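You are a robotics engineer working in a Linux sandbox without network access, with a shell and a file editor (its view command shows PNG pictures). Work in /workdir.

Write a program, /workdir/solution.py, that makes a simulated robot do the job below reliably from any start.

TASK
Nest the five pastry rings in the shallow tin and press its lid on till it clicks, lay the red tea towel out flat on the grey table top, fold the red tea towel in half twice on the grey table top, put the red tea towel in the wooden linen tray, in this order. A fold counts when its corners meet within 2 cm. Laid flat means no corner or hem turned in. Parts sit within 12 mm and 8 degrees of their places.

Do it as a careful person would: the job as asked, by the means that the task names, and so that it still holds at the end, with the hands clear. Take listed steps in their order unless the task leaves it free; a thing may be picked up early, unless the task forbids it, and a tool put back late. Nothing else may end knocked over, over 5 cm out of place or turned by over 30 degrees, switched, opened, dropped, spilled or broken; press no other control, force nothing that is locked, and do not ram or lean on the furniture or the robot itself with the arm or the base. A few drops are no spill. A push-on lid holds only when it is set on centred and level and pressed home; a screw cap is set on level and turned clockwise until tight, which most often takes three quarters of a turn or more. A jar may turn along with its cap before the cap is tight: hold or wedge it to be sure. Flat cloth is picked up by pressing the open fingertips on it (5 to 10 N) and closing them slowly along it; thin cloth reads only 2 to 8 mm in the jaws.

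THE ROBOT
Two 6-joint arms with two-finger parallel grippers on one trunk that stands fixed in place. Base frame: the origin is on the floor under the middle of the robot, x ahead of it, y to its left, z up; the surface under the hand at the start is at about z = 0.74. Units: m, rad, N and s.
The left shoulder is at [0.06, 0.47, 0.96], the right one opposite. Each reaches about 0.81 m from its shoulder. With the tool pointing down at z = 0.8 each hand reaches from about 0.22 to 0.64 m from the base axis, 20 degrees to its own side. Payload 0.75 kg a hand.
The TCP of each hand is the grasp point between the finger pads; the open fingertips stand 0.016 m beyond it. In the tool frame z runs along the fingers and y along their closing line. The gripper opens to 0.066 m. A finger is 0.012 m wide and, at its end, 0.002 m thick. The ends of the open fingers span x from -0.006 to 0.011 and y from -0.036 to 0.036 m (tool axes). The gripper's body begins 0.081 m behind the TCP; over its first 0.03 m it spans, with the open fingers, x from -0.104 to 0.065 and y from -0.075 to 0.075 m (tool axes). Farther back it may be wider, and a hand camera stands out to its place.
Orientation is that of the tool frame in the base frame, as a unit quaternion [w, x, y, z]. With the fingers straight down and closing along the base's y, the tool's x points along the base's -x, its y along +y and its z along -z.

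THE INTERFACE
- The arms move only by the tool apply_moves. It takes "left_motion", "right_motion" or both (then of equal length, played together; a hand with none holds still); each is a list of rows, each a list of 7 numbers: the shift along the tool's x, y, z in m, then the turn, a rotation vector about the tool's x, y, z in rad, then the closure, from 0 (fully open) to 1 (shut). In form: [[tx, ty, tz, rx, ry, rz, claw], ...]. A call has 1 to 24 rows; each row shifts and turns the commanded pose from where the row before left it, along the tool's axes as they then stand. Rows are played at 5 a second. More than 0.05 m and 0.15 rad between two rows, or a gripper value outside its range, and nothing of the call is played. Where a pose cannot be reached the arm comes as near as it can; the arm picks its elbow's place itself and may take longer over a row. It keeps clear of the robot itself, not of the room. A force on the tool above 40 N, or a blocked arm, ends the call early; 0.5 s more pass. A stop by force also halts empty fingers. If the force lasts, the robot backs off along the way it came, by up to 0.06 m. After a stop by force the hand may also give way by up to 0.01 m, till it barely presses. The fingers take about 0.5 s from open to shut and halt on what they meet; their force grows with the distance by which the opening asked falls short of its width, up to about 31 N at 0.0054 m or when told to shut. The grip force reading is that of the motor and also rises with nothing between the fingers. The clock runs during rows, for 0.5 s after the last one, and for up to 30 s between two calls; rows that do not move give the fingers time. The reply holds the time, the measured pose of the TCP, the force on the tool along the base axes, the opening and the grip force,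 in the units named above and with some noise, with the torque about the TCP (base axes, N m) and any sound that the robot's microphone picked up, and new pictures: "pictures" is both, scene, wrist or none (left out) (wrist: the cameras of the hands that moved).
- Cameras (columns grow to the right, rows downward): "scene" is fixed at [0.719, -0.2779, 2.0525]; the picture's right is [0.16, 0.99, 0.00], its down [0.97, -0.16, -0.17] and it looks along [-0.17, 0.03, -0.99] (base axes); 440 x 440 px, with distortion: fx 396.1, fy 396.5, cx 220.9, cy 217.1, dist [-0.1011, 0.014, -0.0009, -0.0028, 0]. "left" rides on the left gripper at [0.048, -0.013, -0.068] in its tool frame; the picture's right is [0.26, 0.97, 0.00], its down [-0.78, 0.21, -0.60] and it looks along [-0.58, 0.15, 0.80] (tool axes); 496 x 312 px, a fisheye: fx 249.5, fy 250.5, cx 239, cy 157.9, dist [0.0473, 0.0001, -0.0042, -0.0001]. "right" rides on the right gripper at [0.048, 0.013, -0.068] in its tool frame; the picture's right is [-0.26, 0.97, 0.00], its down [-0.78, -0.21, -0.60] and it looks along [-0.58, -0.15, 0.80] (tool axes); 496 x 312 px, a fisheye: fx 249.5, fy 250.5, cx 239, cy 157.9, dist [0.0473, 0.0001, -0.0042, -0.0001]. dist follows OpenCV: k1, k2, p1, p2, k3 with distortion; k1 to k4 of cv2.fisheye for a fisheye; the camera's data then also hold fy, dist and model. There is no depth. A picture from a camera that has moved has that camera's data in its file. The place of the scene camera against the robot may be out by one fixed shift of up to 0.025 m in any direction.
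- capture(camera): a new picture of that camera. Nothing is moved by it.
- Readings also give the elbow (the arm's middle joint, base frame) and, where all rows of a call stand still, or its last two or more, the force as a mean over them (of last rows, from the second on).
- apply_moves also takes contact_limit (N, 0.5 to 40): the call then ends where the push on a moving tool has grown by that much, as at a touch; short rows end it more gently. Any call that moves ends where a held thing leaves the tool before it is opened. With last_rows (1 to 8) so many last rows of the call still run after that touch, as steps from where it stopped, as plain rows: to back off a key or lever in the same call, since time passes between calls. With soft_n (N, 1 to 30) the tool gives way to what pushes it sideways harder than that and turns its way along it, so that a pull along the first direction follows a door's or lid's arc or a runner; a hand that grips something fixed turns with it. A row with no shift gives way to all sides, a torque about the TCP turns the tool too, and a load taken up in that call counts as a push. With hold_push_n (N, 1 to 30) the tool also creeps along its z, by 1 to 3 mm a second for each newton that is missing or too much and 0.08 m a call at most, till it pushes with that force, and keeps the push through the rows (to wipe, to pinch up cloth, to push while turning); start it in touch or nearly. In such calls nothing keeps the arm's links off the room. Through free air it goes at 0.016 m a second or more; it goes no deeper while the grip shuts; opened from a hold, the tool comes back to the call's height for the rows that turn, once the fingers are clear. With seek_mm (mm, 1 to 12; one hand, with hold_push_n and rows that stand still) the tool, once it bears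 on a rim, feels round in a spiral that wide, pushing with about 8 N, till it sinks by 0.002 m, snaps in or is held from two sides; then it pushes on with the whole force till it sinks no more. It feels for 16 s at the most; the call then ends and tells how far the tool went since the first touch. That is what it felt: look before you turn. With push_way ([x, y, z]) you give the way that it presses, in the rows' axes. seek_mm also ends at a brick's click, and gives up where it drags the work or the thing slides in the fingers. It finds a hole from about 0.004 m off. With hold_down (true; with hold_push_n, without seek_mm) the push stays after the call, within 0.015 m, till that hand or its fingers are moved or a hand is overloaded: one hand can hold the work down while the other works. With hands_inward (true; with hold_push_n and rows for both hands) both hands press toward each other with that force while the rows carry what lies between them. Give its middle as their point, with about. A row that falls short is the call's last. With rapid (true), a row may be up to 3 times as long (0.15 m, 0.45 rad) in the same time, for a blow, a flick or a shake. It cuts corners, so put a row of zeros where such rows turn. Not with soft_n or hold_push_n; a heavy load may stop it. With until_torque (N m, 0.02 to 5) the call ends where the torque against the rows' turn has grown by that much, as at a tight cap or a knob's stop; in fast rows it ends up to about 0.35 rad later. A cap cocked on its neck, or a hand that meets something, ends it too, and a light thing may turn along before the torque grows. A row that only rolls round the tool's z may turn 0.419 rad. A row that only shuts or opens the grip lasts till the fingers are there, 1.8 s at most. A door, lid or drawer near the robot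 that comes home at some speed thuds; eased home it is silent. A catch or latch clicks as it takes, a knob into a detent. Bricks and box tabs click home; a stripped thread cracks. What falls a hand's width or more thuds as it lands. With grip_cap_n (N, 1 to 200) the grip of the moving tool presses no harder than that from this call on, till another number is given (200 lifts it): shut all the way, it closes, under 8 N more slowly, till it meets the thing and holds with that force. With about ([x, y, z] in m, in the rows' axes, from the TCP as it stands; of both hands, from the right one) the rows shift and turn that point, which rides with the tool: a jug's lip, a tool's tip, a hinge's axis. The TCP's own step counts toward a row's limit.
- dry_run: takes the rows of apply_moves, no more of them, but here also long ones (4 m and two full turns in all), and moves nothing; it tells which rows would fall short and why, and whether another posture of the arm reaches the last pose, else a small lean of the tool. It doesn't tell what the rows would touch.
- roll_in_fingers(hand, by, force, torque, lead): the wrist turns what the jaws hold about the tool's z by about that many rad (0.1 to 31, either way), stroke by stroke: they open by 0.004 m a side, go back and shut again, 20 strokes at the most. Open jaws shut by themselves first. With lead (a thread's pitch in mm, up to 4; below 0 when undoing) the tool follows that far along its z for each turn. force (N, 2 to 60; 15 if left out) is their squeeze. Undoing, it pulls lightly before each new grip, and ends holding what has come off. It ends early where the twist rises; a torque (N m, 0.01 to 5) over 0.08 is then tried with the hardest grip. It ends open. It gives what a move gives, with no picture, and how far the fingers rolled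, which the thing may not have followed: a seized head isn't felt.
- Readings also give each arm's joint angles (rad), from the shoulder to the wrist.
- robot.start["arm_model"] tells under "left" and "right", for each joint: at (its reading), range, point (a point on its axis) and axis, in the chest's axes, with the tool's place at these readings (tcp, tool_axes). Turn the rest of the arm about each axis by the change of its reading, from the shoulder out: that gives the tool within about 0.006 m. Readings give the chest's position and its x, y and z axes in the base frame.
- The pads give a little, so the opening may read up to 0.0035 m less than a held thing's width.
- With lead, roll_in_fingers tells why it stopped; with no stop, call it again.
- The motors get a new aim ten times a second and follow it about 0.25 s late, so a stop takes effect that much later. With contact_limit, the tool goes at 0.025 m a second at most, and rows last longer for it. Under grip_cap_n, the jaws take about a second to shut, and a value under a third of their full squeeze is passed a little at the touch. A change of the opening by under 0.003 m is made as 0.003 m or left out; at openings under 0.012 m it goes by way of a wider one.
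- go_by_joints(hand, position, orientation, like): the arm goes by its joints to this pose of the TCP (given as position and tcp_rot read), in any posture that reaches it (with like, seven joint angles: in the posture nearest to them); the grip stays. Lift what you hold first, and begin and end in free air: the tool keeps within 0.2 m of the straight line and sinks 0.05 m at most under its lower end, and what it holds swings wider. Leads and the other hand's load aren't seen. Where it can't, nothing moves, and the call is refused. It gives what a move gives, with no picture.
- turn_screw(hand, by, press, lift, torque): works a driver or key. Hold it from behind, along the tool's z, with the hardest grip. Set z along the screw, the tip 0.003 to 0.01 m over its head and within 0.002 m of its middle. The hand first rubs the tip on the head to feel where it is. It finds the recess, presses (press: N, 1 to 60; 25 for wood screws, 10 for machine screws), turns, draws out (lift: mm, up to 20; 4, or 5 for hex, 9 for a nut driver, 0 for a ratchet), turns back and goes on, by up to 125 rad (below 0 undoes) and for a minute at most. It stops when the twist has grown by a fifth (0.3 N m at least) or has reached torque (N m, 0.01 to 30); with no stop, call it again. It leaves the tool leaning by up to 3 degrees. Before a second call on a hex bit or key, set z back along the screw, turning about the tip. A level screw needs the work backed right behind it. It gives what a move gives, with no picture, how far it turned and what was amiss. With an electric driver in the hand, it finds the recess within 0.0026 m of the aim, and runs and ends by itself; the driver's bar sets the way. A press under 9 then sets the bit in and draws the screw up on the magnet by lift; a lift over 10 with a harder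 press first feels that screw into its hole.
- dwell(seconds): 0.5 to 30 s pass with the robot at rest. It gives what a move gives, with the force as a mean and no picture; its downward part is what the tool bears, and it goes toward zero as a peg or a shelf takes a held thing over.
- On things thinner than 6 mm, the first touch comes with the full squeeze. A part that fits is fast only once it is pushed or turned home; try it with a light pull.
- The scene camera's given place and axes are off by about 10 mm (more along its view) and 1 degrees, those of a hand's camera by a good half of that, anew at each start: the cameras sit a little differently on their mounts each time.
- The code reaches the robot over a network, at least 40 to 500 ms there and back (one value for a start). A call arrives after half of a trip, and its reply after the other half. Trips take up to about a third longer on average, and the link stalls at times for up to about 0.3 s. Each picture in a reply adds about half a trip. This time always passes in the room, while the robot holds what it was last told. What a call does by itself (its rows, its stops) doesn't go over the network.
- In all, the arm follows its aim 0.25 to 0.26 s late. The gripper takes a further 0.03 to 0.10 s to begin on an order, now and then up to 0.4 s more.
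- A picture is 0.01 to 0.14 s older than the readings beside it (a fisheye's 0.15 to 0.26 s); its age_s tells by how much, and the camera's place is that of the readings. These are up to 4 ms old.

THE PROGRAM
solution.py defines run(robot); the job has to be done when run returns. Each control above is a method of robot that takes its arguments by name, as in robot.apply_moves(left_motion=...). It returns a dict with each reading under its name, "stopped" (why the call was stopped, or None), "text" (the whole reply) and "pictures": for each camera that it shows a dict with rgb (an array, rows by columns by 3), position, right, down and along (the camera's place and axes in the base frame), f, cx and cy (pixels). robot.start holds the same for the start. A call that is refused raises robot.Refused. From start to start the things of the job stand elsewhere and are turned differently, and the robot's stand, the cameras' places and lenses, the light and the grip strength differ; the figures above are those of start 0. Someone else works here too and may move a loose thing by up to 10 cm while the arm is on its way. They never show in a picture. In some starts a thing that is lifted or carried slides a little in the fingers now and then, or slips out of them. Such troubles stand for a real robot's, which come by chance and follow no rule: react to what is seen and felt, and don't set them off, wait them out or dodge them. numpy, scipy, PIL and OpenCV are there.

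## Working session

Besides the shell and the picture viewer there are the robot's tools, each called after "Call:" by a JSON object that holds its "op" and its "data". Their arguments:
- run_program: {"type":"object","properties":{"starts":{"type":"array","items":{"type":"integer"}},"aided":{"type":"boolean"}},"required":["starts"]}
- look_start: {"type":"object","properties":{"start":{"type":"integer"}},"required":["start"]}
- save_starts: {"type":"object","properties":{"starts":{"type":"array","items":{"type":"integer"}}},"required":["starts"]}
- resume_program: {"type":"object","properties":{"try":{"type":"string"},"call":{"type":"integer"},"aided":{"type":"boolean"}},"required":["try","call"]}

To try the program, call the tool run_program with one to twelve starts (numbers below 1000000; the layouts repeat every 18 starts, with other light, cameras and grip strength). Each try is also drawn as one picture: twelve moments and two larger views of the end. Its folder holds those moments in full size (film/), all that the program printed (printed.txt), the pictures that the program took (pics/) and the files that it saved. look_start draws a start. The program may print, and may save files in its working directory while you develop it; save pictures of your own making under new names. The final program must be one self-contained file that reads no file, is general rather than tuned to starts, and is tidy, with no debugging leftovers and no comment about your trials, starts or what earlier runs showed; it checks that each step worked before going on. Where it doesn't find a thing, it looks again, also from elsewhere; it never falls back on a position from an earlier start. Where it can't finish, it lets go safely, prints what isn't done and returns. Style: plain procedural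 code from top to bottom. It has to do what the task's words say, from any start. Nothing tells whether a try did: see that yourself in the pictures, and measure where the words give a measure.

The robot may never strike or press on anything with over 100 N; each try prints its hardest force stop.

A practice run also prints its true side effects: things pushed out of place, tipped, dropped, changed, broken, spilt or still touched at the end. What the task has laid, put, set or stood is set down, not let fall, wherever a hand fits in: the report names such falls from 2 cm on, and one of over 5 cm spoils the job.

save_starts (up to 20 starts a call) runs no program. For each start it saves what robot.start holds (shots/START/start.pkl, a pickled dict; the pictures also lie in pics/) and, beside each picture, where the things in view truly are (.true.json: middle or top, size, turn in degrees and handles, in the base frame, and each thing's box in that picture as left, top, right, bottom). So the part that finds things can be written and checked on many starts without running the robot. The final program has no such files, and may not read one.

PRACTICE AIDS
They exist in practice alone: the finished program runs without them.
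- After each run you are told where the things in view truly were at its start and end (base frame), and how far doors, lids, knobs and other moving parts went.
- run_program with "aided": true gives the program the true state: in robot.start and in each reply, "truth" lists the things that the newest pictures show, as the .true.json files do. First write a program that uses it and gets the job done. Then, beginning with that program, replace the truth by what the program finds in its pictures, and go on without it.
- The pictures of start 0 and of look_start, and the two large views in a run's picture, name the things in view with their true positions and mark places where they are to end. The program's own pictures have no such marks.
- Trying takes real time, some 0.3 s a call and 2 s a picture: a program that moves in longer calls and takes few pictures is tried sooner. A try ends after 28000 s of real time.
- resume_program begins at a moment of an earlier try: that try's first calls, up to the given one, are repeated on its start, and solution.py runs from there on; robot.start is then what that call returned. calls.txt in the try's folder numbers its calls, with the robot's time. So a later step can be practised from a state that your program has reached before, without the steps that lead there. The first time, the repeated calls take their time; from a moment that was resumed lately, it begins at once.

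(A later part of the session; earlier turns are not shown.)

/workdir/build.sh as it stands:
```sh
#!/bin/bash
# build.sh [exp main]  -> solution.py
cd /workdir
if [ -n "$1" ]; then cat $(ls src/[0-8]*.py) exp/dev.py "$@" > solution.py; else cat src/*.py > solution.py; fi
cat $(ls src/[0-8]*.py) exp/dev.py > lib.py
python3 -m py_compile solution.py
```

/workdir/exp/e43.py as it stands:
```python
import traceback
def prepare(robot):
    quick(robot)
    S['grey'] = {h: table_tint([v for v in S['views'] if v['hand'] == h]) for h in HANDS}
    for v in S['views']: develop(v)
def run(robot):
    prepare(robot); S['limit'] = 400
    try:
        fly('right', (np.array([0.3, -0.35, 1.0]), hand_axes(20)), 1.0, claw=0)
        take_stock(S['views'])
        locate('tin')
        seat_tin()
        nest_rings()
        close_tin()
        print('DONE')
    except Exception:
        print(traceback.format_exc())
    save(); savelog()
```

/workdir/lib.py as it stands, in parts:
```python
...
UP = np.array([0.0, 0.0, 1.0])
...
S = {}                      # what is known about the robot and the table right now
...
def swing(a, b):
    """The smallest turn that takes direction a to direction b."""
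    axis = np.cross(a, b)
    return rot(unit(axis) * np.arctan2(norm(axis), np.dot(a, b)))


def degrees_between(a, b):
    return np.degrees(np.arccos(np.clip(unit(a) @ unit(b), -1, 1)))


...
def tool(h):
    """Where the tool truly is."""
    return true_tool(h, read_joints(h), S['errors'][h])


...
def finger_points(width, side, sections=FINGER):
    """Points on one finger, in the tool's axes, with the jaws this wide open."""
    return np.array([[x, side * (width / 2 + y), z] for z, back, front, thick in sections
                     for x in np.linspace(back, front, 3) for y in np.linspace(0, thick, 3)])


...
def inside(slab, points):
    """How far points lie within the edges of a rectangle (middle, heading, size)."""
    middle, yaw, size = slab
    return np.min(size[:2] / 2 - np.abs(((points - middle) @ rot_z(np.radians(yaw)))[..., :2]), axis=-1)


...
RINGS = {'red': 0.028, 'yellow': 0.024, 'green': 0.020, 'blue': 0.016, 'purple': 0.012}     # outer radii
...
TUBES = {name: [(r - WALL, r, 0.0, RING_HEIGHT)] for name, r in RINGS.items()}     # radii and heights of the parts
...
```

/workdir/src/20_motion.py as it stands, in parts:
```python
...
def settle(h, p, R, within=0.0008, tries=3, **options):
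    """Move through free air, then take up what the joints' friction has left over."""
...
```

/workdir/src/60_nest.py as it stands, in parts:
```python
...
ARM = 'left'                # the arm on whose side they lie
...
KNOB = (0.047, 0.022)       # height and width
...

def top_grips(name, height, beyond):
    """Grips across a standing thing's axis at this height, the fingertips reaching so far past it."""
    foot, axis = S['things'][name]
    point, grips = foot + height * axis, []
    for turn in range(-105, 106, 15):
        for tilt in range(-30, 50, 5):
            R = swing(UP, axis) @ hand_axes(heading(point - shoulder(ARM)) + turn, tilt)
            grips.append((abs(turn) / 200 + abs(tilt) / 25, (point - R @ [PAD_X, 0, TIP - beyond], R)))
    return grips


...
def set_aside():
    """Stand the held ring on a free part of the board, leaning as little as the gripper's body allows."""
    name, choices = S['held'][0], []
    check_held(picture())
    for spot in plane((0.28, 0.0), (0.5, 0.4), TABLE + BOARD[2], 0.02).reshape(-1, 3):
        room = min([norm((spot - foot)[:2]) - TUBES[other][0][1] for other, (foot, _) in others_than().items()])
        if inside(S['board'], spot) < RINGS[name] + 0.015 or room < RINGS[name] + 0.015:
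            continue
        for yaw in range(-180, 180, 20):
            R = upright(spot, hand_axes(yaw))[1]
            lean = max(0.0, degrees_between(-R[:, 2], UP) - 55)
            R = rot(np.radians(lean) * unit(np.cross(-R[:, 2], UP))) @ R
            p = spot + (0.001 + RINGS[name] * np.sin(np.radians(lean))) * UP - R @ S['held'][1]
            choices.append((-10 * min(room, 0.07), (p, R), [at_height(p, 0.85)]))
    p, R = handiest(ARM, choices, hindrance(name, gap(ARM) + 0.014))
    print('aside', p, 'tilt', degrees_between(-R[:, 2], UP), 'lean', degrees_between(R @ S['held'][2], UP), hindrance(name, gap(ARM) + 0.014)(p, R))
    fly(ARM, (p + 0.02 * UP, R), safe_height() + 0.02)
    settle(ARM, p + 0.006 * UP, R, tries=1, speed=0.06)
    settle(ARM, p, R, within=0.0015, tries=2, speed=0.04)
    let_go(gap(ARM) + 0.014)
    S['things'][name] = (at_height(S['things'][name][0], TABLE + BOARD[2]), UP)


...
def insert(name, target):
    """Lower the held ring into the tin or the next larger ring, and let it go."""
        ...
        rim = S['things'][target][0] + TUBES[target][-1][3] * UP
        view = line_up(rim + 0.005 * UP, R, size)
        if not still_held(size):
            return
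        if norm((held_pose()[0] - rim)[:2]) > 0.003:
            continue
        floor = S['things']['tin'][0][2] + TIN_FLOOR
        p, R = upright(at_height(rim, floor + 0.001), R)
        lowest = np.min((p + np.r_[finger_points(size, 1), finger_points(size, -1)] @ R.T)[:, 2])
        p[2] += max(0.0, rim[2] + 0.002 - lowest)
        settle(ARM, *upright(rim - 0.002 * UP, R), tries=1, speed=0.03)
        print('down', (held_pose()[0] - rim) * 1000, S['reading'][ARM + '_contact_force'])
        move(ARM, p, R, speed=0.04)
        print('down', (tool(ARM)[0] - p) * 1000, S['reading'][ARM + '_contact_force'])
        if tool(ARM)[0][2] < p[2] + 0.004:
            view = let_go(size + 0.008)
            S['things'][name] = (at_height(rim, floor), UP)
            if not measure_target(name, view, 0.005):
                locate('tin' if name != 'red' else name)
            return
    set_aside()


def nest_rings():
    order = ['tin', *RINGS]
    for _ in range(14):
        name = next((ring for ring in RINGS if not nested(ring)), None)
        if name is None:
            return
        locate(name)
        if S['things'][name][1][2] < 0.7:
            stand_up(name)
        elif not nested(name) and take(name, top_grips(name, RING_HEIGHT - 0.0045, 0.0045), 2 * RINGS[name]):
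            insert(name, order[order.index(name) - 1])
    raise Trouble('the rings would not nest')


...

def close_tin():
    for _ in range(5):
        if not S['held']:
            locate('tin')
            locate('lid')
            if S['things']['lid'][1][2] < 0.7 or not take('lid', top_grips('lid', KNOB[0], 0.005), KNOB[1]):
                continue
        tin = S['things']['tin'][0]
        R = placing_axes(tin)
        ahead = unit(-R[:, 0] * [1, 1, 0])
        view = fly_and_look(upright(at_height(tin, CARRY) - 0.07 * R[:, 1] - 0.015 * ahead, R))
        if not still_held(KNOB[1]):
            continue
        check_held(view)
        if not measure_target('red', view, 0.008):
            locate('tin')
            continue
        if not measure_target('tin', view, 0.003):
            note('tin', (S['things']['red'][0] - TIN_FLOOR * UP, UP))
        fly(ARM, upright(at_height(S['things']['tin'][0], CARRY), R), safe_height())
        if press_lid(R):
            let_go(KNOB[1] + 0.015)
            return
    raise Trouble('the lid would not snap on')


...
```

View /workdir/v/a.png

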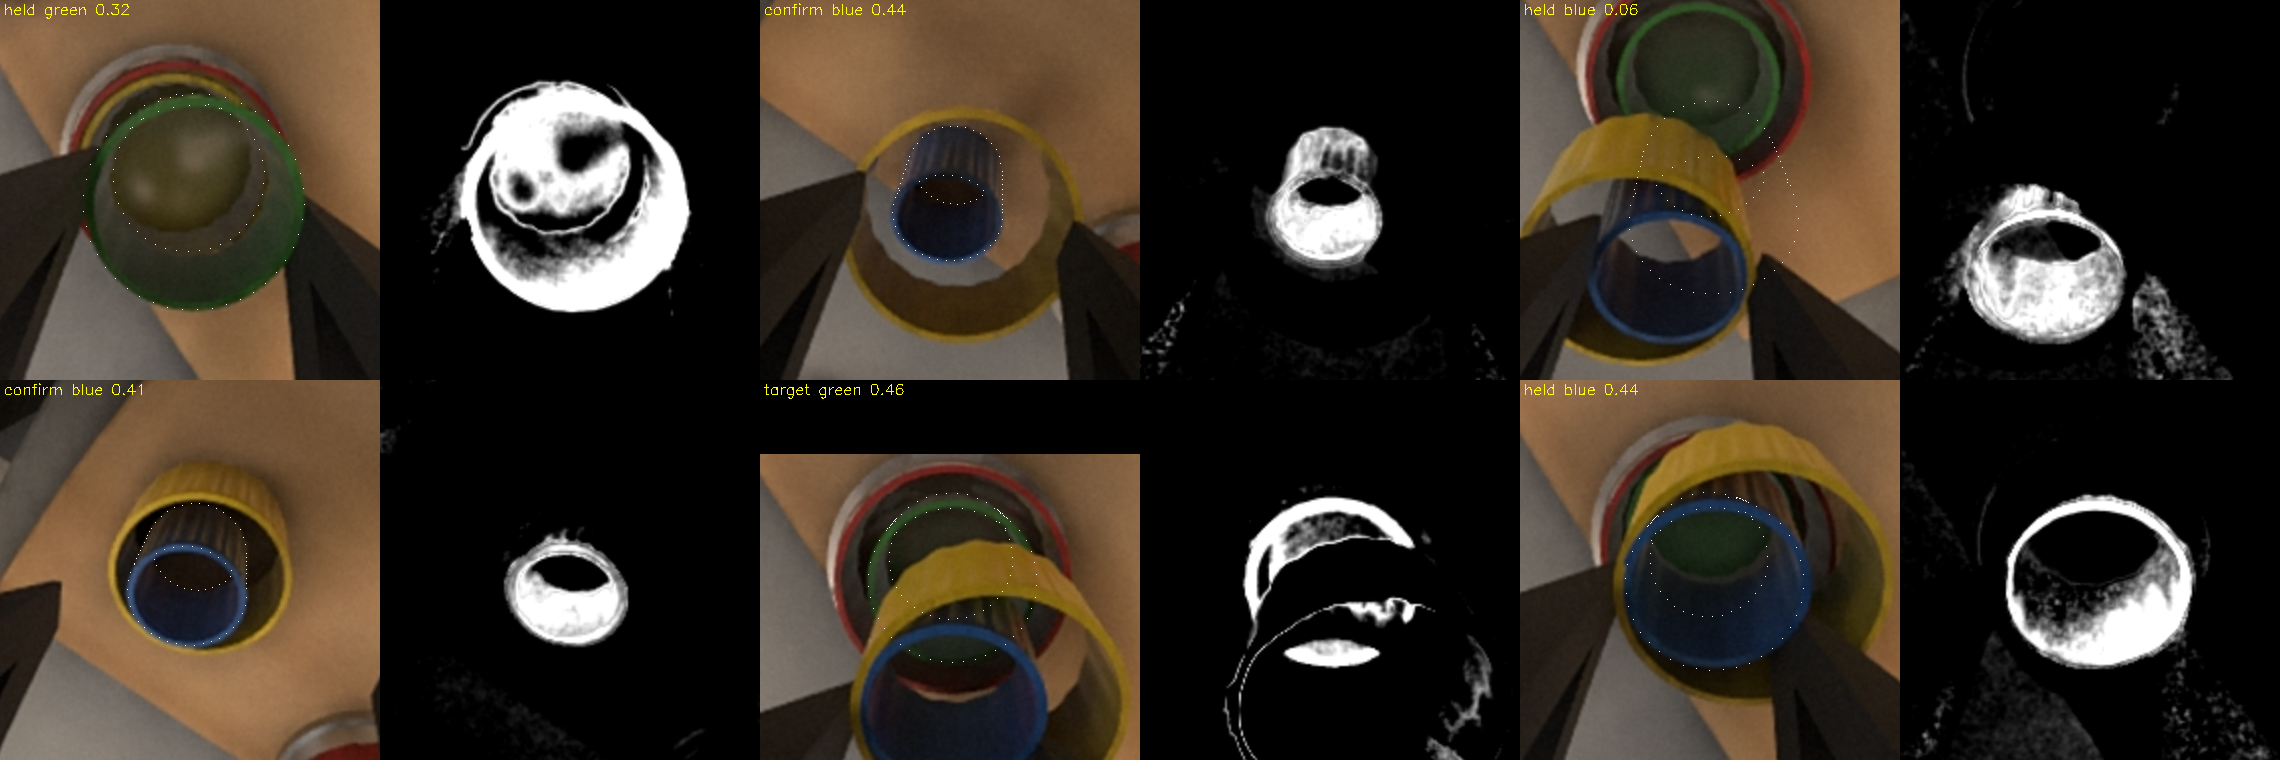

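```bash
cd /workdir && python3 - <<'E'
s=open('src/60_nest.py').read()
s=s.replace("""        lowest = np.min((p + np.r_[finger_points(size, 1), finger_points(size, -1)] @ R.T)[:, 2])
        p[2] += max(0.0, rim[2] + 0.002 - lowest)
""","""        below = -np.min((np.r_[finger_points(size, 1), finger_points(size, -1)] @ R.T)[:, 2])
        p[2] = max(p[2], rim[2] + below + 0.004)
""")
s=s.replace("""        if tool(ARM)[0][2] < p[2] + 0.004:
""","""        if tool(ARM)[0][2] < rim[2] + below + 0.002:
            settle(ARM, p, R, within=0.002, tries=2, speed=0.04)
        if tool(ARM)[0][2] < p[2] + 0.004:
""")
s=s.replace("for tilt in range(-30, 50, 5):\n            R = swing(UP, axis)","for tilt in range(-30, 61, 5):\n            R = swing(UP, axis)")
s=s.replace('''    """Stand the held ring on a free part of the board, leaning as little as the gripper's body allows."""
    name, choices = S['held'][0], []
''','''    """Stand the held thing on a free part of the board, leaning as little as the gripper's body allows."""
    name, choices = S['held'][0], []
    radius = TUBES[name][0][1]
''')
s=s.replace("if inside(S['board'], spot) < RINGS[name] + 0.015 or room < RINGS[name] + 0.015:","if min(inside(S['board'], spot), room) < radius + 0.012:")
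s=s.replace("(0.001 + RINGS[name] * np.sin(","(0.001 + radius * np.sin(")
s=s.replace("""            insert(name, order[order.index(name) - 1])
""","""            if grip_tilt() > 32:
                set_aside()
            else:
                insert(name, order[order.index(name) - 1])
""")
s=s.replace("""KNOB[0], 0.005), KNOB[1]):
                continue
""","""KNOB[0], 0.005), KNOB[1]):
                continue
            if grip_tilt() > 43:
                set_aside()
                continue
""")
s=s.replace("def close_tin():\n    for _ in range(5):","def close_tin():\n    for _ in range(7):")
s=s.replace('''def top_grips(''','''def grip_tilt():
    """How far the fingers lean against the held thing's axis, in degrees."""
    return degrees_between(S['held'][2], -UP)


def top_grips(''')
open('src/60_nest.py','w').write(s)
E
./build.sh exp/e43.py; for s in 42 53; do grep -E "take|gap|aside|down|fell" runs/068_start$s/out.txt | cut -c1-110; echo; done
```

```text
[56.2] take red hindrance 0.0 slack 0.2521155273987945 tilt 0.0
[69.0] gap 0.0 25.5
[105.2] take red hindrance 0.0 slack 0.1881132174910085 tilt 25.000000000000004
[117.3] gap 0.0541 32.7
[127.7] down [ 1.4752  0.5672 -1.2264] [-4.7, 5.3, 3.6]
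[129.2] down [ 1.334   1.9798 -0.0282] [0.1, -1.5, 4.1]
[141.8] take yellow hindrance 0.0 slack 0.3249297539007162 tilt 0.0
[152.0] gap 0.0469 33.1
[160.1] down [ 0.725   0.4394 -5.0032] [0.0, 0.3, 2.8]
[161.7] down [-0.6604  1.9657 -2.3721] [2.4, -1.2, 4.9]
[172.6] take green hindrance 0.0 slack 0.16145548339967786 tilt 0.0
[184.7] gap 0.0388 33.2
[192.2] down [ 0.4771 -0.3831 -1.9455] [0.0, -1.3, 2.9]
[193.8] down [ 0.615  -0.5956  0.5048] [0.8, -1.6, 2.9]
[204.8] take blue hindrance 0.0 slack 0.6401720497883878 tilt 0.0
[215.8] gap 0.0303 32.5
[223.7] down [ 0.9529  2.0711 -2.166 ] [2.0, -0.7, 7.8]
[225.3] down [ 0.7833  0.9943 -1.5175] [-0.7, 1.1, 5.3]
[236.9] take purple hindrance 0.0 slack 0.15263992516670433 tilt 80.00000000000001
[248.9] gap 0.0228 32.5
[248.9] aside [0.2752 0.1991 0.7884] tilt 54.99999999999999 lean 27.557315724710275 0.0
[275.0] take purple hindrance 0.0 slack 0.4272081880399453 tilt 0.0
[286.4] gap 0.0228 33.2
[292.4] down [ 0.7803  1.9772 -2.7988] [-1.1, 0.0, 2.5]
[294.0] down [ 0.5428 -0.9767 -0.0159] [2.0, -1.2, 3.5]
[311.8] take lid hindrance 0.0 slack 0.1436226292739995 tilt 14.99999999999997
[322.1] gap 0.0204 32.6

[55.8] take red hindrance 0.0 slack 0.4257210437795952 tilt 0.0
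[65.6] gap 0.0548 28.6
[75.7] down [ 0.262   0.2423 -2.2141] [6.0, -4.5, -2.4]
[77.5] down [-0.085  -1.2701  1.2388] [-3.5, 3.1, 3.1]
[88.9] take yellow hindrance 0.0 slack 0.3069799975608109 tilt 0.0
[100.5] gap 0.0464 29.0
[106.8] down [-0.3121 -1.4446 -0.4172] [7.8, -7.9, -4.0]
[109.0] down [-0.2077 -0.4508 -0.809 ] [0.5, -1.1, 2.8]
[121.1] take green hindrance 0.0 slack 0.3488728910747467 tilt 0.0
[133.9] gap 0.0386 29.0
[146.4] down [ 1.3565  0.0101 -1.8956] [0.8, -0.7, 2.7]
[148.2] down [-0.4575 -0.1753  0.6045] [-0.2, -0.1, 2.0]
[160.0] take blue hindrance 0.0 slack 0.4473623829829718 tilt 0.0
[169.7] gap 0.0 22.6
[208.3] take blue hindrance 0.0 slack 0.5925858668517037 tilt 0.0
[219.6] gap 0.0307 29.3
[228.4] down [-0.2432  0.7787 -1.6966] [0.6, -1.1, 3.3]
[230.2] down [ 0.2214 -0.3824  0.7664] [0.4, -0.5, 3.1]
[242.1] take purple hindrance 0.0 slack 0.5609341956855588 tilt 0.0
[252.0] gap 0.0226 29.2
[258.9] down [ 1.9695  0.5586 -0.8457] [2.8, -2.5, 0.1]
[260.9] down [-1.4751  0.3206  0.6441] [1.5, -1.3, 2.8]
[280.6] take lid hindrance 0.0 slack 0.1319021372900835 tilt 14.999999999999996
[294.1] gap 0.0206 29.0
```

```bash
cd /workdir && cat exp/cloth1.py exp/cloth2.py exp/cloth3.py exp/cloth4.py exp/cloth5.py exp/cloth6.py
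```

```text
PAD = np.array([0.0035, 0, TIP])
def resync(h):
    p, R = S['command'][h]
    x, y, z, w = Rotation.from_matrix(R).as_quat()
    call('go_by_joints', hand=h, position=p.tolist(), orientation=[w, x, y, z])
    S['adrift'].discard(h)
def look(h, reply={}):
    v = place_view(raw_view(h, reply))
    S.setdefault('pics', []).append(v)
    return v
def _disc(radius):
    return cv2.getStructuringElement(cv2.MORPH_ELLIPSE, (2 * radius + 1,) * 2)
def chart(view, low, high, z, step=0.001):
    x, y = np.meshgrid(np.arange(low[0], high[0], step), np.arange(low[1], high[1], step), indexing='ij')
    P = np.stack([x, y, 0 * x + z], -1)
    uv = project(view, P)
    h = view['hand']
    seen = sample(1 - cv2.dilate(S['fingers'][h], disc(3)).astype(np.float32), uv) > 0.99
    t = sample(tint(view['rgb']) - S['grey'][h], uv)
    green = sample(view['rgb'][:, :, 1], uv)
    redness = cv2.GaussianBlur(t[..., 0] + 0.6 * t[..., 1], (0, 0), 0.0008 / step)
    red = cv2.morphologyEx(((redness > 0.33) & seen & (t[..., 1] > -0.45)).astype(np.uint8), cv2.MORPH_OPEN, disc(1))
    near = cv2.dilate(red, disc(int(0.022 / step))) > 0
    grey = near & seen & (np.abs(redness) < 0.04)
    bright = 1.08 * np.median(green[grey]) if grey.any() else 0
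    pale = near & seen & (redness > 0.05) & (t[..., 1] > -0.17) & (green > bright)
    cloth = cv2.morphologyEx(((red > 0) | pale).astype(np.uint8), cv2.MORPH_CLOSE, disc(int(0.004 / step)))
    cloth = cv2.morphologyEx(ndimage.binary_fill_holes(cloth).astype(np.uint8), cv2.MORPH_OPEN, disc(int(0.002 / step)))
    return dict(low=np.array(low[:2]), step=step, z=z, cloth=cloth, seen=seen, red=red, rgb=sample(view['rgb'], uv))
def at(ch, field, points):
    return sample(field, ((points[..., :2] - ch['low']) / ch['step'])[..., ::-1])
def find_corner(ch, guess, inward, radius=0.05, span=50):
    field = cv2.GaussianBlur(np.where(ch['seen'], ch['cloth'], 0.5).astype(np.float32), (0, 0), 0.0015 / ch['step'])
    s = np.arange(0.004, 0.05, 0.003)[:, None]
    def score(c, a, b):
        total = 0
        for angle, side in ((a, 90), (b, -90)):
            line = c[..., None, :] + s * level(angle)[:2]; n = level(angle + side)[:2]
            total = total + (at(ch, field, line + 0.003 * n) + at(ch, field, line + 0.012 * n) - at(ch, field, line - 0.003 * n) - at(ch, field, line - 0.012 * n)).mean(-1) / 4
        return total
    g = np.arange(-radius, radius, 0.003)
    places = np.stack(np.meshgrid(g, g), -1).reshape(-1, 2) + guess[:2]
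    angles = inward + np.arange(-span, span + 1, 8)
    table = np.array([score(places, a - 45, a + 45) for a in angles])
    i, j = np.unravel_index(table.argmax(), table.shape)
    from scipy.optimize import minimize
    x0 = np.r_[places[j] * 1000, angles[i] - 45, angles[i] + 45]
    fit = minimize(lambda x: -score(x[:2] / 1000, x[2], x[3]) + 2e-4 * (x[3] - x[2] - 90) ** 2, x0, method='Nelder-Mead', options=dict(initial_simplex=np.r_[[x0], x0 + 3 * np.eye(4)], xatol=0.1, fatol=1e-3))
    return np.r_[fit.x[:2] / 1000, ch['z']], fit.x[2], fit.x[3], -fit.fun
def draw_chart(ch, corners=()):
    im = ch['rgb'][:, :, ::-1].copy()
    im[(ch['cloth'] - cv2.erode(ch['cloth'], disc(1))) > 0] = (0, 255, 0)
    for c, a, b, sc in corners:
        for an in (a, b):
            cv2.line(im, *[tuple((((q[:2] - ch['low']) / ch['step'])[::-1]).round().astype(int).tolist()) for q in (c, c + 0.05 * level(an))], (255, 255, 0), 1)
    im = np.ascontiguousarray(im[::-1, ::-1])
    if corners: cv2.putText(im, ' '.join('%.2f' % c[3] for c in corners), (3, 14), 0, 0.5, (0, 255, 255), 1)
    S.setdefault('charts', []).append(im)
    return im
def press_down(h, p, R, force):
    give = 0.0002 + 0.003 * norm((p - shoulder(h))[:2]) ** 2
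    aim = p + 0.002 * UP
    for _ in range(8):
        move(h, aim, R, speed=0.07)
        missing = force + 3.5 - S['reading'][h + '_contact_force'][2]
        if missing < 1.5: break
        aim = aim - UP * min(missing * give, 0.008)
    return aim
def work_jaws(h, claws, **kw):
    p, R = S['command'][h]
    return play({h: [(p + 0.001 * ((len(claws) - 1 - k) % 2) * UP, R) for k in range(len(claws))]}, {h: claws}, **kw)
def shut_on_cloth(h, width):
    work_jaws(h, [claw_for(w) for w in np.linspace(width, 0.012, 9)[1:]] + [1, 1, 1])
    for _ in range(3):
        print('shut', gap(h), S['reading'][h + '_grip_force'])
        if S['reading'][h + '_grip_force'] > 14 and gap(h) < 0.008: break
        work_jaws(h, [claw_for(max(0.0035, gap(h) + 0.0005))] * 2)
        work_jaws(h, [1, 1])
def pinch(h, p, R, width=0.044, force=5):
    tcp = p - R @ PAD
    settle(h, tcp + 0.02 * UP, R, claw=claw_for(width), within=0.002, tries=2)
    press_down(h, tcp, R, force)
    show(h, tcp, 'press'); look(h)
    S['table'] = (tool(h)[0] + tool(h)[1] @ PAD)[2] - 0.002
    shut_on_cloth(h, width)
    r = move(h, at_height(tcp, tool(h)[0][2] + 0.02), R, speed=0.08, pictures='wrist'); look(h, r)
    show(h, tcp, 'lifted')
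    return gap(h) > 0.001
def see_corner(h, guess, yaw, inward, lean=0):
    R = hand_axes(yaw, lean)
    r = move(h, at_height(guess, S['table'] + 0.1) + 0.02 * level(inward) - 0.1 * np.tan(np.radians(lean)) * level(yaw), R, claw=0, rest=1, pictures='wrist')
    ch = chart(look(h, r), guess - 0.11, guess + 0.11, S['table'] + 0.002)
    corner = find_corner(ch, guess, inward)
    draw_chart(ch, [corner]); print('corner', corner)
    return corner
def pinch_corner(h, guess, yaw, inward, lean=0, along_edge=0.012, inset=0.004, width=0.054):
    for attempt in range(3):
        guess, a, b, score = see_corner(h, guess, yaw, inward, lean)
        if (inward - yaw + 180) % 360 - 180 < 0: a, b = b, a
        if pinch(h, guess + along_edge * level(a) + (inset + width / 2) * level(b), hand_axes(a, lean), width, 8):
            return True
        if h in S['adrift']: resync(h)
    raise Trouble('no pinch')
def reaching_axes(h, tips, yaw):
    best = (-9, None)
    outward = level(heading(tips - shoulder(h)))
    for tilt in np.radians(np.arange(0, 112, 2)):
        z = np.sin(tilt) * outward - np.cos(tilt) * UP
        y = unit(np.cross(level(yaw), z))
        R = np.array([np.cross(y, z), y, z]).T
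        room = slack(h, tips - R @ PAD, R)
        if room > best[0]: best = (room, R)
        if room > 0.1: break
    return best[1]
def carry(way, speed=0.2, **kw):
    # way: list of (middle, half spacing, heading of 'ahead')
    tips = {h: tool(h)[0] + tool(h)[1] @ PAD for h in HANDS}
    across = tips['left'] - tips['right']
    marks = np.array([[*(tips['left'] + tips['right']) / 2, norm(across) / 2, heading(rot_z(-np.pi / 2) @ across)]] + [[*m, half, ahead] for m, half, ahead in way])
    dense = np.concatenate([np.linspace(a, b, int(max(norm(b[:3] - a[:3]) / 0.04, abs(b[4] - a[4]) / 15)) + 2)[1:] for a, b in zip(marks, marks[1:])])
    poses = {h: [] for h in HANDS}
    for *middle, half, ahead in dense:
        for h in HANDS:
            p = np.array(middle) + half * level(ahead + 90 * SIDE[h])
            R = reaching_axes(h, p, ahead - 90 * SIDE[h])
            poses[h].append((p - R @ PAD, R))
    print('least slack', [round(min(slack(h, *p) for p in poses[h]), 2) for h in HANDS])
    r = travel(poses, speed=speed, **kw)
    print('carried', [(tool(h)[0] - poses[h][-1][0]).round(3) for h in HANDS], [gap(h) for h in HANDS])
    return r
def slide(h, start, end, yaw, force=5):
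    R = reaching_axes(h, start, yaw)
    move(h, start - R @ PAD + 0.03 * UP, R, claw=1)
    aim = press_down(h, start - R @ PAD, R, force)
    show(h, start - R @ PAD, 'slide from')
    goal = aim + (end - start) * [1, 1, 0]
    move(h, goal, R, speed=0.08)
    show(h, goal, 'slide to')
    move(h, goal + 0.04 * UP, R)
def topdown(views, z=0.742, px=0.001):
    x, y = np.meshgrid(np.arange(0.76, 0.14, -px), np.arange(0.14, -0.38, -px), indexing='ij')
    P = np.stack([x, y, 0 * x + z], -1)
    best = np.zeros(x.shape); out = np.zeros(x.shape + (3,), np.uint8)
    for v in views:
        uv = project(v, P)
        free = sample(1 - cv2.dilate(S['fingers'][v['hand']], np.ones((9, 9), np.uint8)), uv)
        d = P - v['place']; w = free * (-d[..., 2]) / norm(d) ** 3
        m = w > best; out[m] = sample(v['rgb'], uv)[m]; best = np.maximum(best, w)
    return out
def overview(name):
    vs = []
    for h in list(S['adrift']): resync(h)
    move('left', [0.3, 0.25, 1.05], hand_axes(-30, 0), claw=0)
    for Rr in ((0.27, -0.14, 1.08, 0, -25), (0.48, -0.14, 1.04, 0, -10)):
        r = move('right', Rr[:3], hand_axes(*Rr[3:]), claw=0, rest=1, pictures='wrist')
        vs.append(place_view(raw_view('right', r)))
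    S.setdefault('tops', []).append(np.ascontiguousarray(topdown(vs, S['table'] + 0.002)[:, :, ::-1]))
    S[name] = vs
def let_go(back=0.0):
    jaws({h: 0.05 for h in HANDS}, rows=1)
    travel({h: [(tool(h)[0] + 0.08 * UP, tool(h)[1])] for h in HANDS}, speed=0.12)
def fresh():
    S['pics'] = []; S['charts'] = []; S['tops'] = []
def sweep(marks, half, ahead=0, **kw):
    paths = {h: [] for h in HANDS}
    for m in marks:
        for h in HANDS:
            p = np.array(m) + half * level(ahead + 90 * SIDE[h])
            R = reaching_axes(h, p, ahead - 90 * SIDE[h])
            q = joints_for(h, p - R @ PAD, R)
            paths[h].append(forward(h, q + friction_lead(h, q, np.zeros(6))))
    r = play(paths, rapid=True, **kw)
def unpinch(h, shift, width=0.066, force=4):
    P, R = tool(h)
    press_down(h, at_height(P, S['table'] - (R @ PAD)[2]), R, force)
    p, R = S['command'][h]
    steps = np.linspace(0, 1, 9)[1:]
    play({h: [(p + t * shift + 0.001 * (k % 2) * UP, R) for k, t in enumerate(steps)] + [(p + shift, R)]}, {h: [claw_for(0.004 + t * (width - 0.004)) for t in steps] + [claw_for(width)]})
    show(h, None, 'unpinched')
    move(h, tool(h)[0] + 0.05 * UP, tool(h)[1])
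def level_axes(h, tips, yaw):
    best = (-9, None)
    for tilt in range(0, 50, 2):
        R = hand_axes(yaw, tilt)
        room = min(slack(h, tips - R @ PAD - dz * UP, R) for dz in (0, 0.012))
        if room > best[0]: best = (room, R)
        if room > 0.05: break
    print('level axes', h, tips, yaw, tilt, best[0])
    return best[1]
def reaching_axes(h, tips, yaw):
    best = (-9, None)
    outward = level(heading(tips - shoulder(h)))
    for tilt in np.radians(np.arange(0, 112, 2)):
        z = np.sin(tilt) * outward - np.cos(tilt) * UP
        z = unit(z + max(0, np.sin(np.radians(S.get('lean', 0))) - z @ level(yaw)) * level(yaw))
        y = unit(np.cross(level(yaw), z))
        R = np.array([np.cross(y, z), y, z]).T
        room = slack(h, tips - R @ PAD, R)
        if room > best[0]: best = (room, R)
        if room > 0.1: break
    return best[1]
def level_axes(h, tips, yaw):
    best = (-9, None)
    for tilt in range(S.get('lean', 0), 50, 2):
        R = hand_axes(yaw, tilt)
        room = min(slack(h, tips - R @ PAD - dz * UP, R) for dz in (0, 0.012))
        if room > best[0]: best = (room, R)
        if room > 0.05: break
    print('level axes', h, tips, yaw, tilt, best[0])
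    return best[1]
def spread(c):
    return max(norm(a - b) for a in c for b in c).round(3)
def settle_all(poses, within=0.001, tries=3, **options):
    for _ in range(tries):
        reply = travel({h: [pose] for h, pose in poses.items()}, **{'speed': 0.1, **options})
        for h in poses:
            q, way = S['last aim'][h]
            miss = np.clip(q - read_joints(h), -0.012, 0.012) * (np.abs(way) > 0.9)
            S['lead'][h] += np.array([np.where(way < 0, 0.7, 0.3), np.where(way > 0, 0.7, 0.3)]) * miss
            S['lead'][h] = np.clip(S['lead'][h], -0.025, 0.025)
        if all(norm(tool(h)[0] - poses[h][0]) < within for h in poses): break
    return reply
def press_all(poses, force):
    aims = {h: p + 0.002 * UP for h, (p, R) in poses.items()}
    for _ in range(8):
        travel({h: [(aims[h], poses[h][1])] for h in aims}, speed=0.07)
        for h in list(aims):
            missing = force + 3.5 - S['reading'][h + '_contact_force'][2]
            give = 0.0002 + 0.003 * norm((aims[h] - shoulder(h))[:2]) ** 2
            if missing < 1.5 or h in S['adrift']: del aims[h]
            else: aims[h] = aims[h] - UP * min(missing * give, 0.008)
        if not aims: break
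def work_all(hands, claws, shifts=None, **kw):
    n = len(claws)
    return play({h: [(S['command'][h][0] + 0.001 * ((n - 1 - k) % 2) * UP + (shifts[h] * (k + 1) / n if shifts else 0), S['command'][h][1]) for k in range(n)] for h in hands}, {h: claws for h in hands}, **kw)
def pinch_all(grips, width=0.054, force=8):
    poses = {h: (p - R @ PAD, R) for h, (p, R) in grips.items()}
    travel({h: [(p + 0.08 * UP, R)] for h, (p, R) in poses.items()}, claws={h: claw_for(width) for h in poses})
    settle_all({h: (p + 0.02 * UP, R) for h, (p, R) in poses.items()}, within=0.0015, tries=2)
    press_all(poses, force)
    for h in poses: show(h, poses[h][0], 'press'); look(h)
    work_all(list(poses), [claw_for(w) for w in np.linspace(width, 0.012, 9)[1:]] + [1, 1, 1])
    for h in poses: show(h, poses[h][0], 'shut')
    for _ in range(3):
        weak = [h for h in poses if S['reading'][h + '_grip_force'] < 14 or gap(h) > 0.008]
        if not weak: break
        work_all(weak, [claw_for(max(0.0035, max(gap(h) for h in weak) + 0.0005))] * 2)
        work_all(weak, [1, 1])
    r = travel({h: [(at_height(p, tool(h)[0][2] + 0.02), R)] for h, (p, R) in poses.items()}, speed=0.08, pictures='wrist')
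    for h in poses: show(h, poses[h][0], 'lifted'); look(h, r)
def unpinch_all(shift, width=0.066, force=4):
    press_all({h: (at_height(tool(h)[0], S['table'] - (tool(h)[1] @ PAD)[2]), tool(h)[1]) for h in HANDS}, force)
    work_all(HANDS, [claw_for(w) for w in np.linspace(0.004, width, 9)[1:]] + [claw_for(width)], {h: shift for h in HANDS})
    travel({h: [(tool(h)[0] + 0.05 * UP, tool(h)[1])] for h in HANDS}, speed=0.12)
def grip_between(a, b, inset, h):
    yaw = heading(b - a) - 90 * SIDE[h]
    p = at_height((a + b) / 2 + inset * level(yaw), S['table'] + 0.001)
    return p, level_axes(h, p, yaw)
def held_half():
    return norm(np.subtract(*[tool(h)[0] + tool(h)[1] @ PAD for h in HANDS])[:2]) / 2
def holding(h, tips, ahead):
    return reaching_axes(h, tips, ahead + S['facing'][h])
def two_hand_poses(marks):
    poses = {h: [] for h in HANDS}
    for *middle, half, ahead in marks:
        for h in HANDS:
            p = np.array(middle) + half * level(ahead + 90 * SIDE[h])
            R = reaching_axes(h, p, ahead + S['facing'][h])
            poses[h].append((p - R @ PAD, R))
    print('least slack', [round(min(slack(h, *p) for p in poses[h]), 2) for h in HANDS])
    return poses
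def carry(way, speed=0.2, **kw):
    tips = {h: tool(h)[0] + tool(h)[1] @ PAD for h in HANDS}
    across = tips['left'] - tips['right']
    marks = np.array([[*(tips['left'] + tips['right']) / 2, norm(across) / 2, heading(rot_z(-np.pi / 2) @ across)]] + [[*m, half, ahead] for m, half, ahead in way])
    dense = np.concatenate([np.linspace(a, b, int(max(norm(b[:3] - a[:3]) / 0.04, abs(b[4] - a[4]) / 15)) + 2)[1:] for a, b in zip(marks, marks[1:])])
    poses = two_hand_poses(dense)
    r = travel(poses, speed=speed, **kw)
    print('carried', [(tool(h)[0] - poses[h][-1][0]).round(3) for h in HANDS], [gap(h) for h in HANDS])
    return r
def sweep(marks, half, ahead=0, **kw):
    paths = {}
    for h, poses in two_hand_poses([[*m, half, ahead] for m in marks]).items():
        q = [read_joints(h)] + [joints_for(h, *pose) for pose in poses]
        paths[h] = [forward(h, b + friction_lead(h, b, (b - a) / 0.01)) for a, b in zip(q, q[1:])]
    r = play(paths, rapid=True, **kw)
def grip_between(a, b, inset, h):
    along = heading(b - a)
    p = at_height((a + b) / 2 + inset * level(along - 90 * SIDE[h]), S['table'] + 0.001)
    return p, level_axes(h, p, along + S['facing'][h])
def redness(view):
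    t = tint(view['rgb']) - S['grey'][view['hand']]
    return t[..., 0] + 0.6 * t[..., 1], 1 - cv2.dilate(S['fingers'][view['hand']], disc(3)).astype(np.float32)
def profile(view, origin, along, inward, span, depth, z):
    s = np.arange(span[0], span[1], 0.0005); d = np.arange(depth[0], depth[1], 0.001)
    P = at_height(origin, z) + s[None, :, None] * along + d[:, None, None] * inward
    uv = project(view, P)
    red, _ = redness(view)
    free = sample(cv2.erode((view['rgb'][:, :, 0] > 55).astype(np.float32), disc(2)), uv) > 0.99
    return s, sample(red, uv), free
def phase(view, origin, along, inward, span, depth, z, period=0.04):
    s, r, w = profile(view, origin, along, inward, span, depth, z)
    # fit r = row constant + amplitude * square wave
    best = []
    w = w.astype(float); n = np.maximum(w.sum(1, keepdims=True), 1)
    r = (r - (r * w).sum(1, keepdims=True) / n) * w
    shifts = np.arange(0, period, 0.00025)
    for m in shifts:
        t = np.tanh(6 * np.sin(2 * np.pi * (s + m) / period))[None] * w
        t = (t - t.sum(1, keepdims=True) / n) * w
        best.append((r * t).sum() / np.sqrt((t * t).sum() * (r * r).sum() + 1e-9))
    return shifts[np.argmax(best)], max(best)
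def pairs(tag):
    t = truth().get('red tea towel')
    if t is None: print(tag, 'not seen'); return
    c = np.array(t['own_corners'])
    print(tag, 'A-D', ((c[0] - c[3]) * 1000).round(), 'B-C', ((c[1] - c[2]) * 1000).round(), 'C', c[2], 'D', c[3], 'top', t['top_z'], 'open', t['lies_open'], 'mid', t['centre'][:2], 'gaps', [gap(h) for h in HANDS])
    return c
def tips(h):
    return tool(h)[0] + tool(h)[1] @ PAD
def variant():
    n = int(open('/workdir/variant').read()); open('/workdir/variant', 'w').write(str(n + 1)); print('variant', n)
    return n
def snap(low=(0.22, -0.34), high=(0.6, 0.1)):
    move('left', [0.3, 0.2, 0.98], hand_axes(-60), claw=0)
    v = look('right', move('right', [0.34, -0.13, 0.99], hand_axes(0, -20), claw=0, rest=2, pictures='wrist'))
    x, y = np.meshgrid(np.arange(high[0], low[0], -0.001), np.arange(high[1], low[1], -0.001), indexing='ij')
    S['tops'].append(np.ascontiguousarray(sample(v['rgb'], project(v, np.stack([x, y, 0 * x + S['table'] + 0.002], -1)))[:, :, ::-1]))
def go_tips(ways, **kw):
    return travel({h: [(p - R @ PAD, R) for p, R in way] for h, way in ways.items()}, **kw)
def unpinch_both(outward, width=0.066, force=3):
    press_all({h: (at_height(tool(h)[0], S["table"] - (tool(h)[1] @ PAD)[2] + 0.003), tool(h)[1]) for h in HANDS}, force)
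    for h in HANDS: show(h, None, 'pressed'); look(h)
    work_all(HANDS, [claw_for(w) for w in np.linspace(0.004, width, 9)[1:]] + [claw_for(width)], {h: outward * width / 2 for h in HANDS})
def corner_axes(h, p, inward, side):
    # closing along heading inward; the hand leans along the ridge as far as reach needs
    best = (-9, None)
    for tilt in (0, 5, -5, 10, -10, 15, -15, 20, -20, 25, -25, 30, -30, 35, -35):
        R = rot(np.radians(0.7) * np.cross(level(inward), UP)) @ hand_axes(inward + side, tilt)
        room = min(slack(h, p - R @ PAD - dz * UP, R) for dz in (0, 0.012))
        if room > best[0]: best = (room, R, tilt)
        if room > 0.05: break
    print('corner axes', h, p, round(inward), best[2], round(best[0], 2))
    return best[1]
def look_at_corner(h, guess, inward, side, z):
    p = at_height(guess, S['table'] + 0.1) + 0.02 * level(inward)
    R = reaching_axes(h, p, inward + side)
    r = move(h, p, R, claw=0, rest=1, pictures='wrist')
    ch = chart(look(h, r), guess - 0.11, guess + 0.11, z)
    corner = find_corner(ch, guess, inward)
    draw_chart(ch, [corner]); print('corner', corner)
    return corner
```

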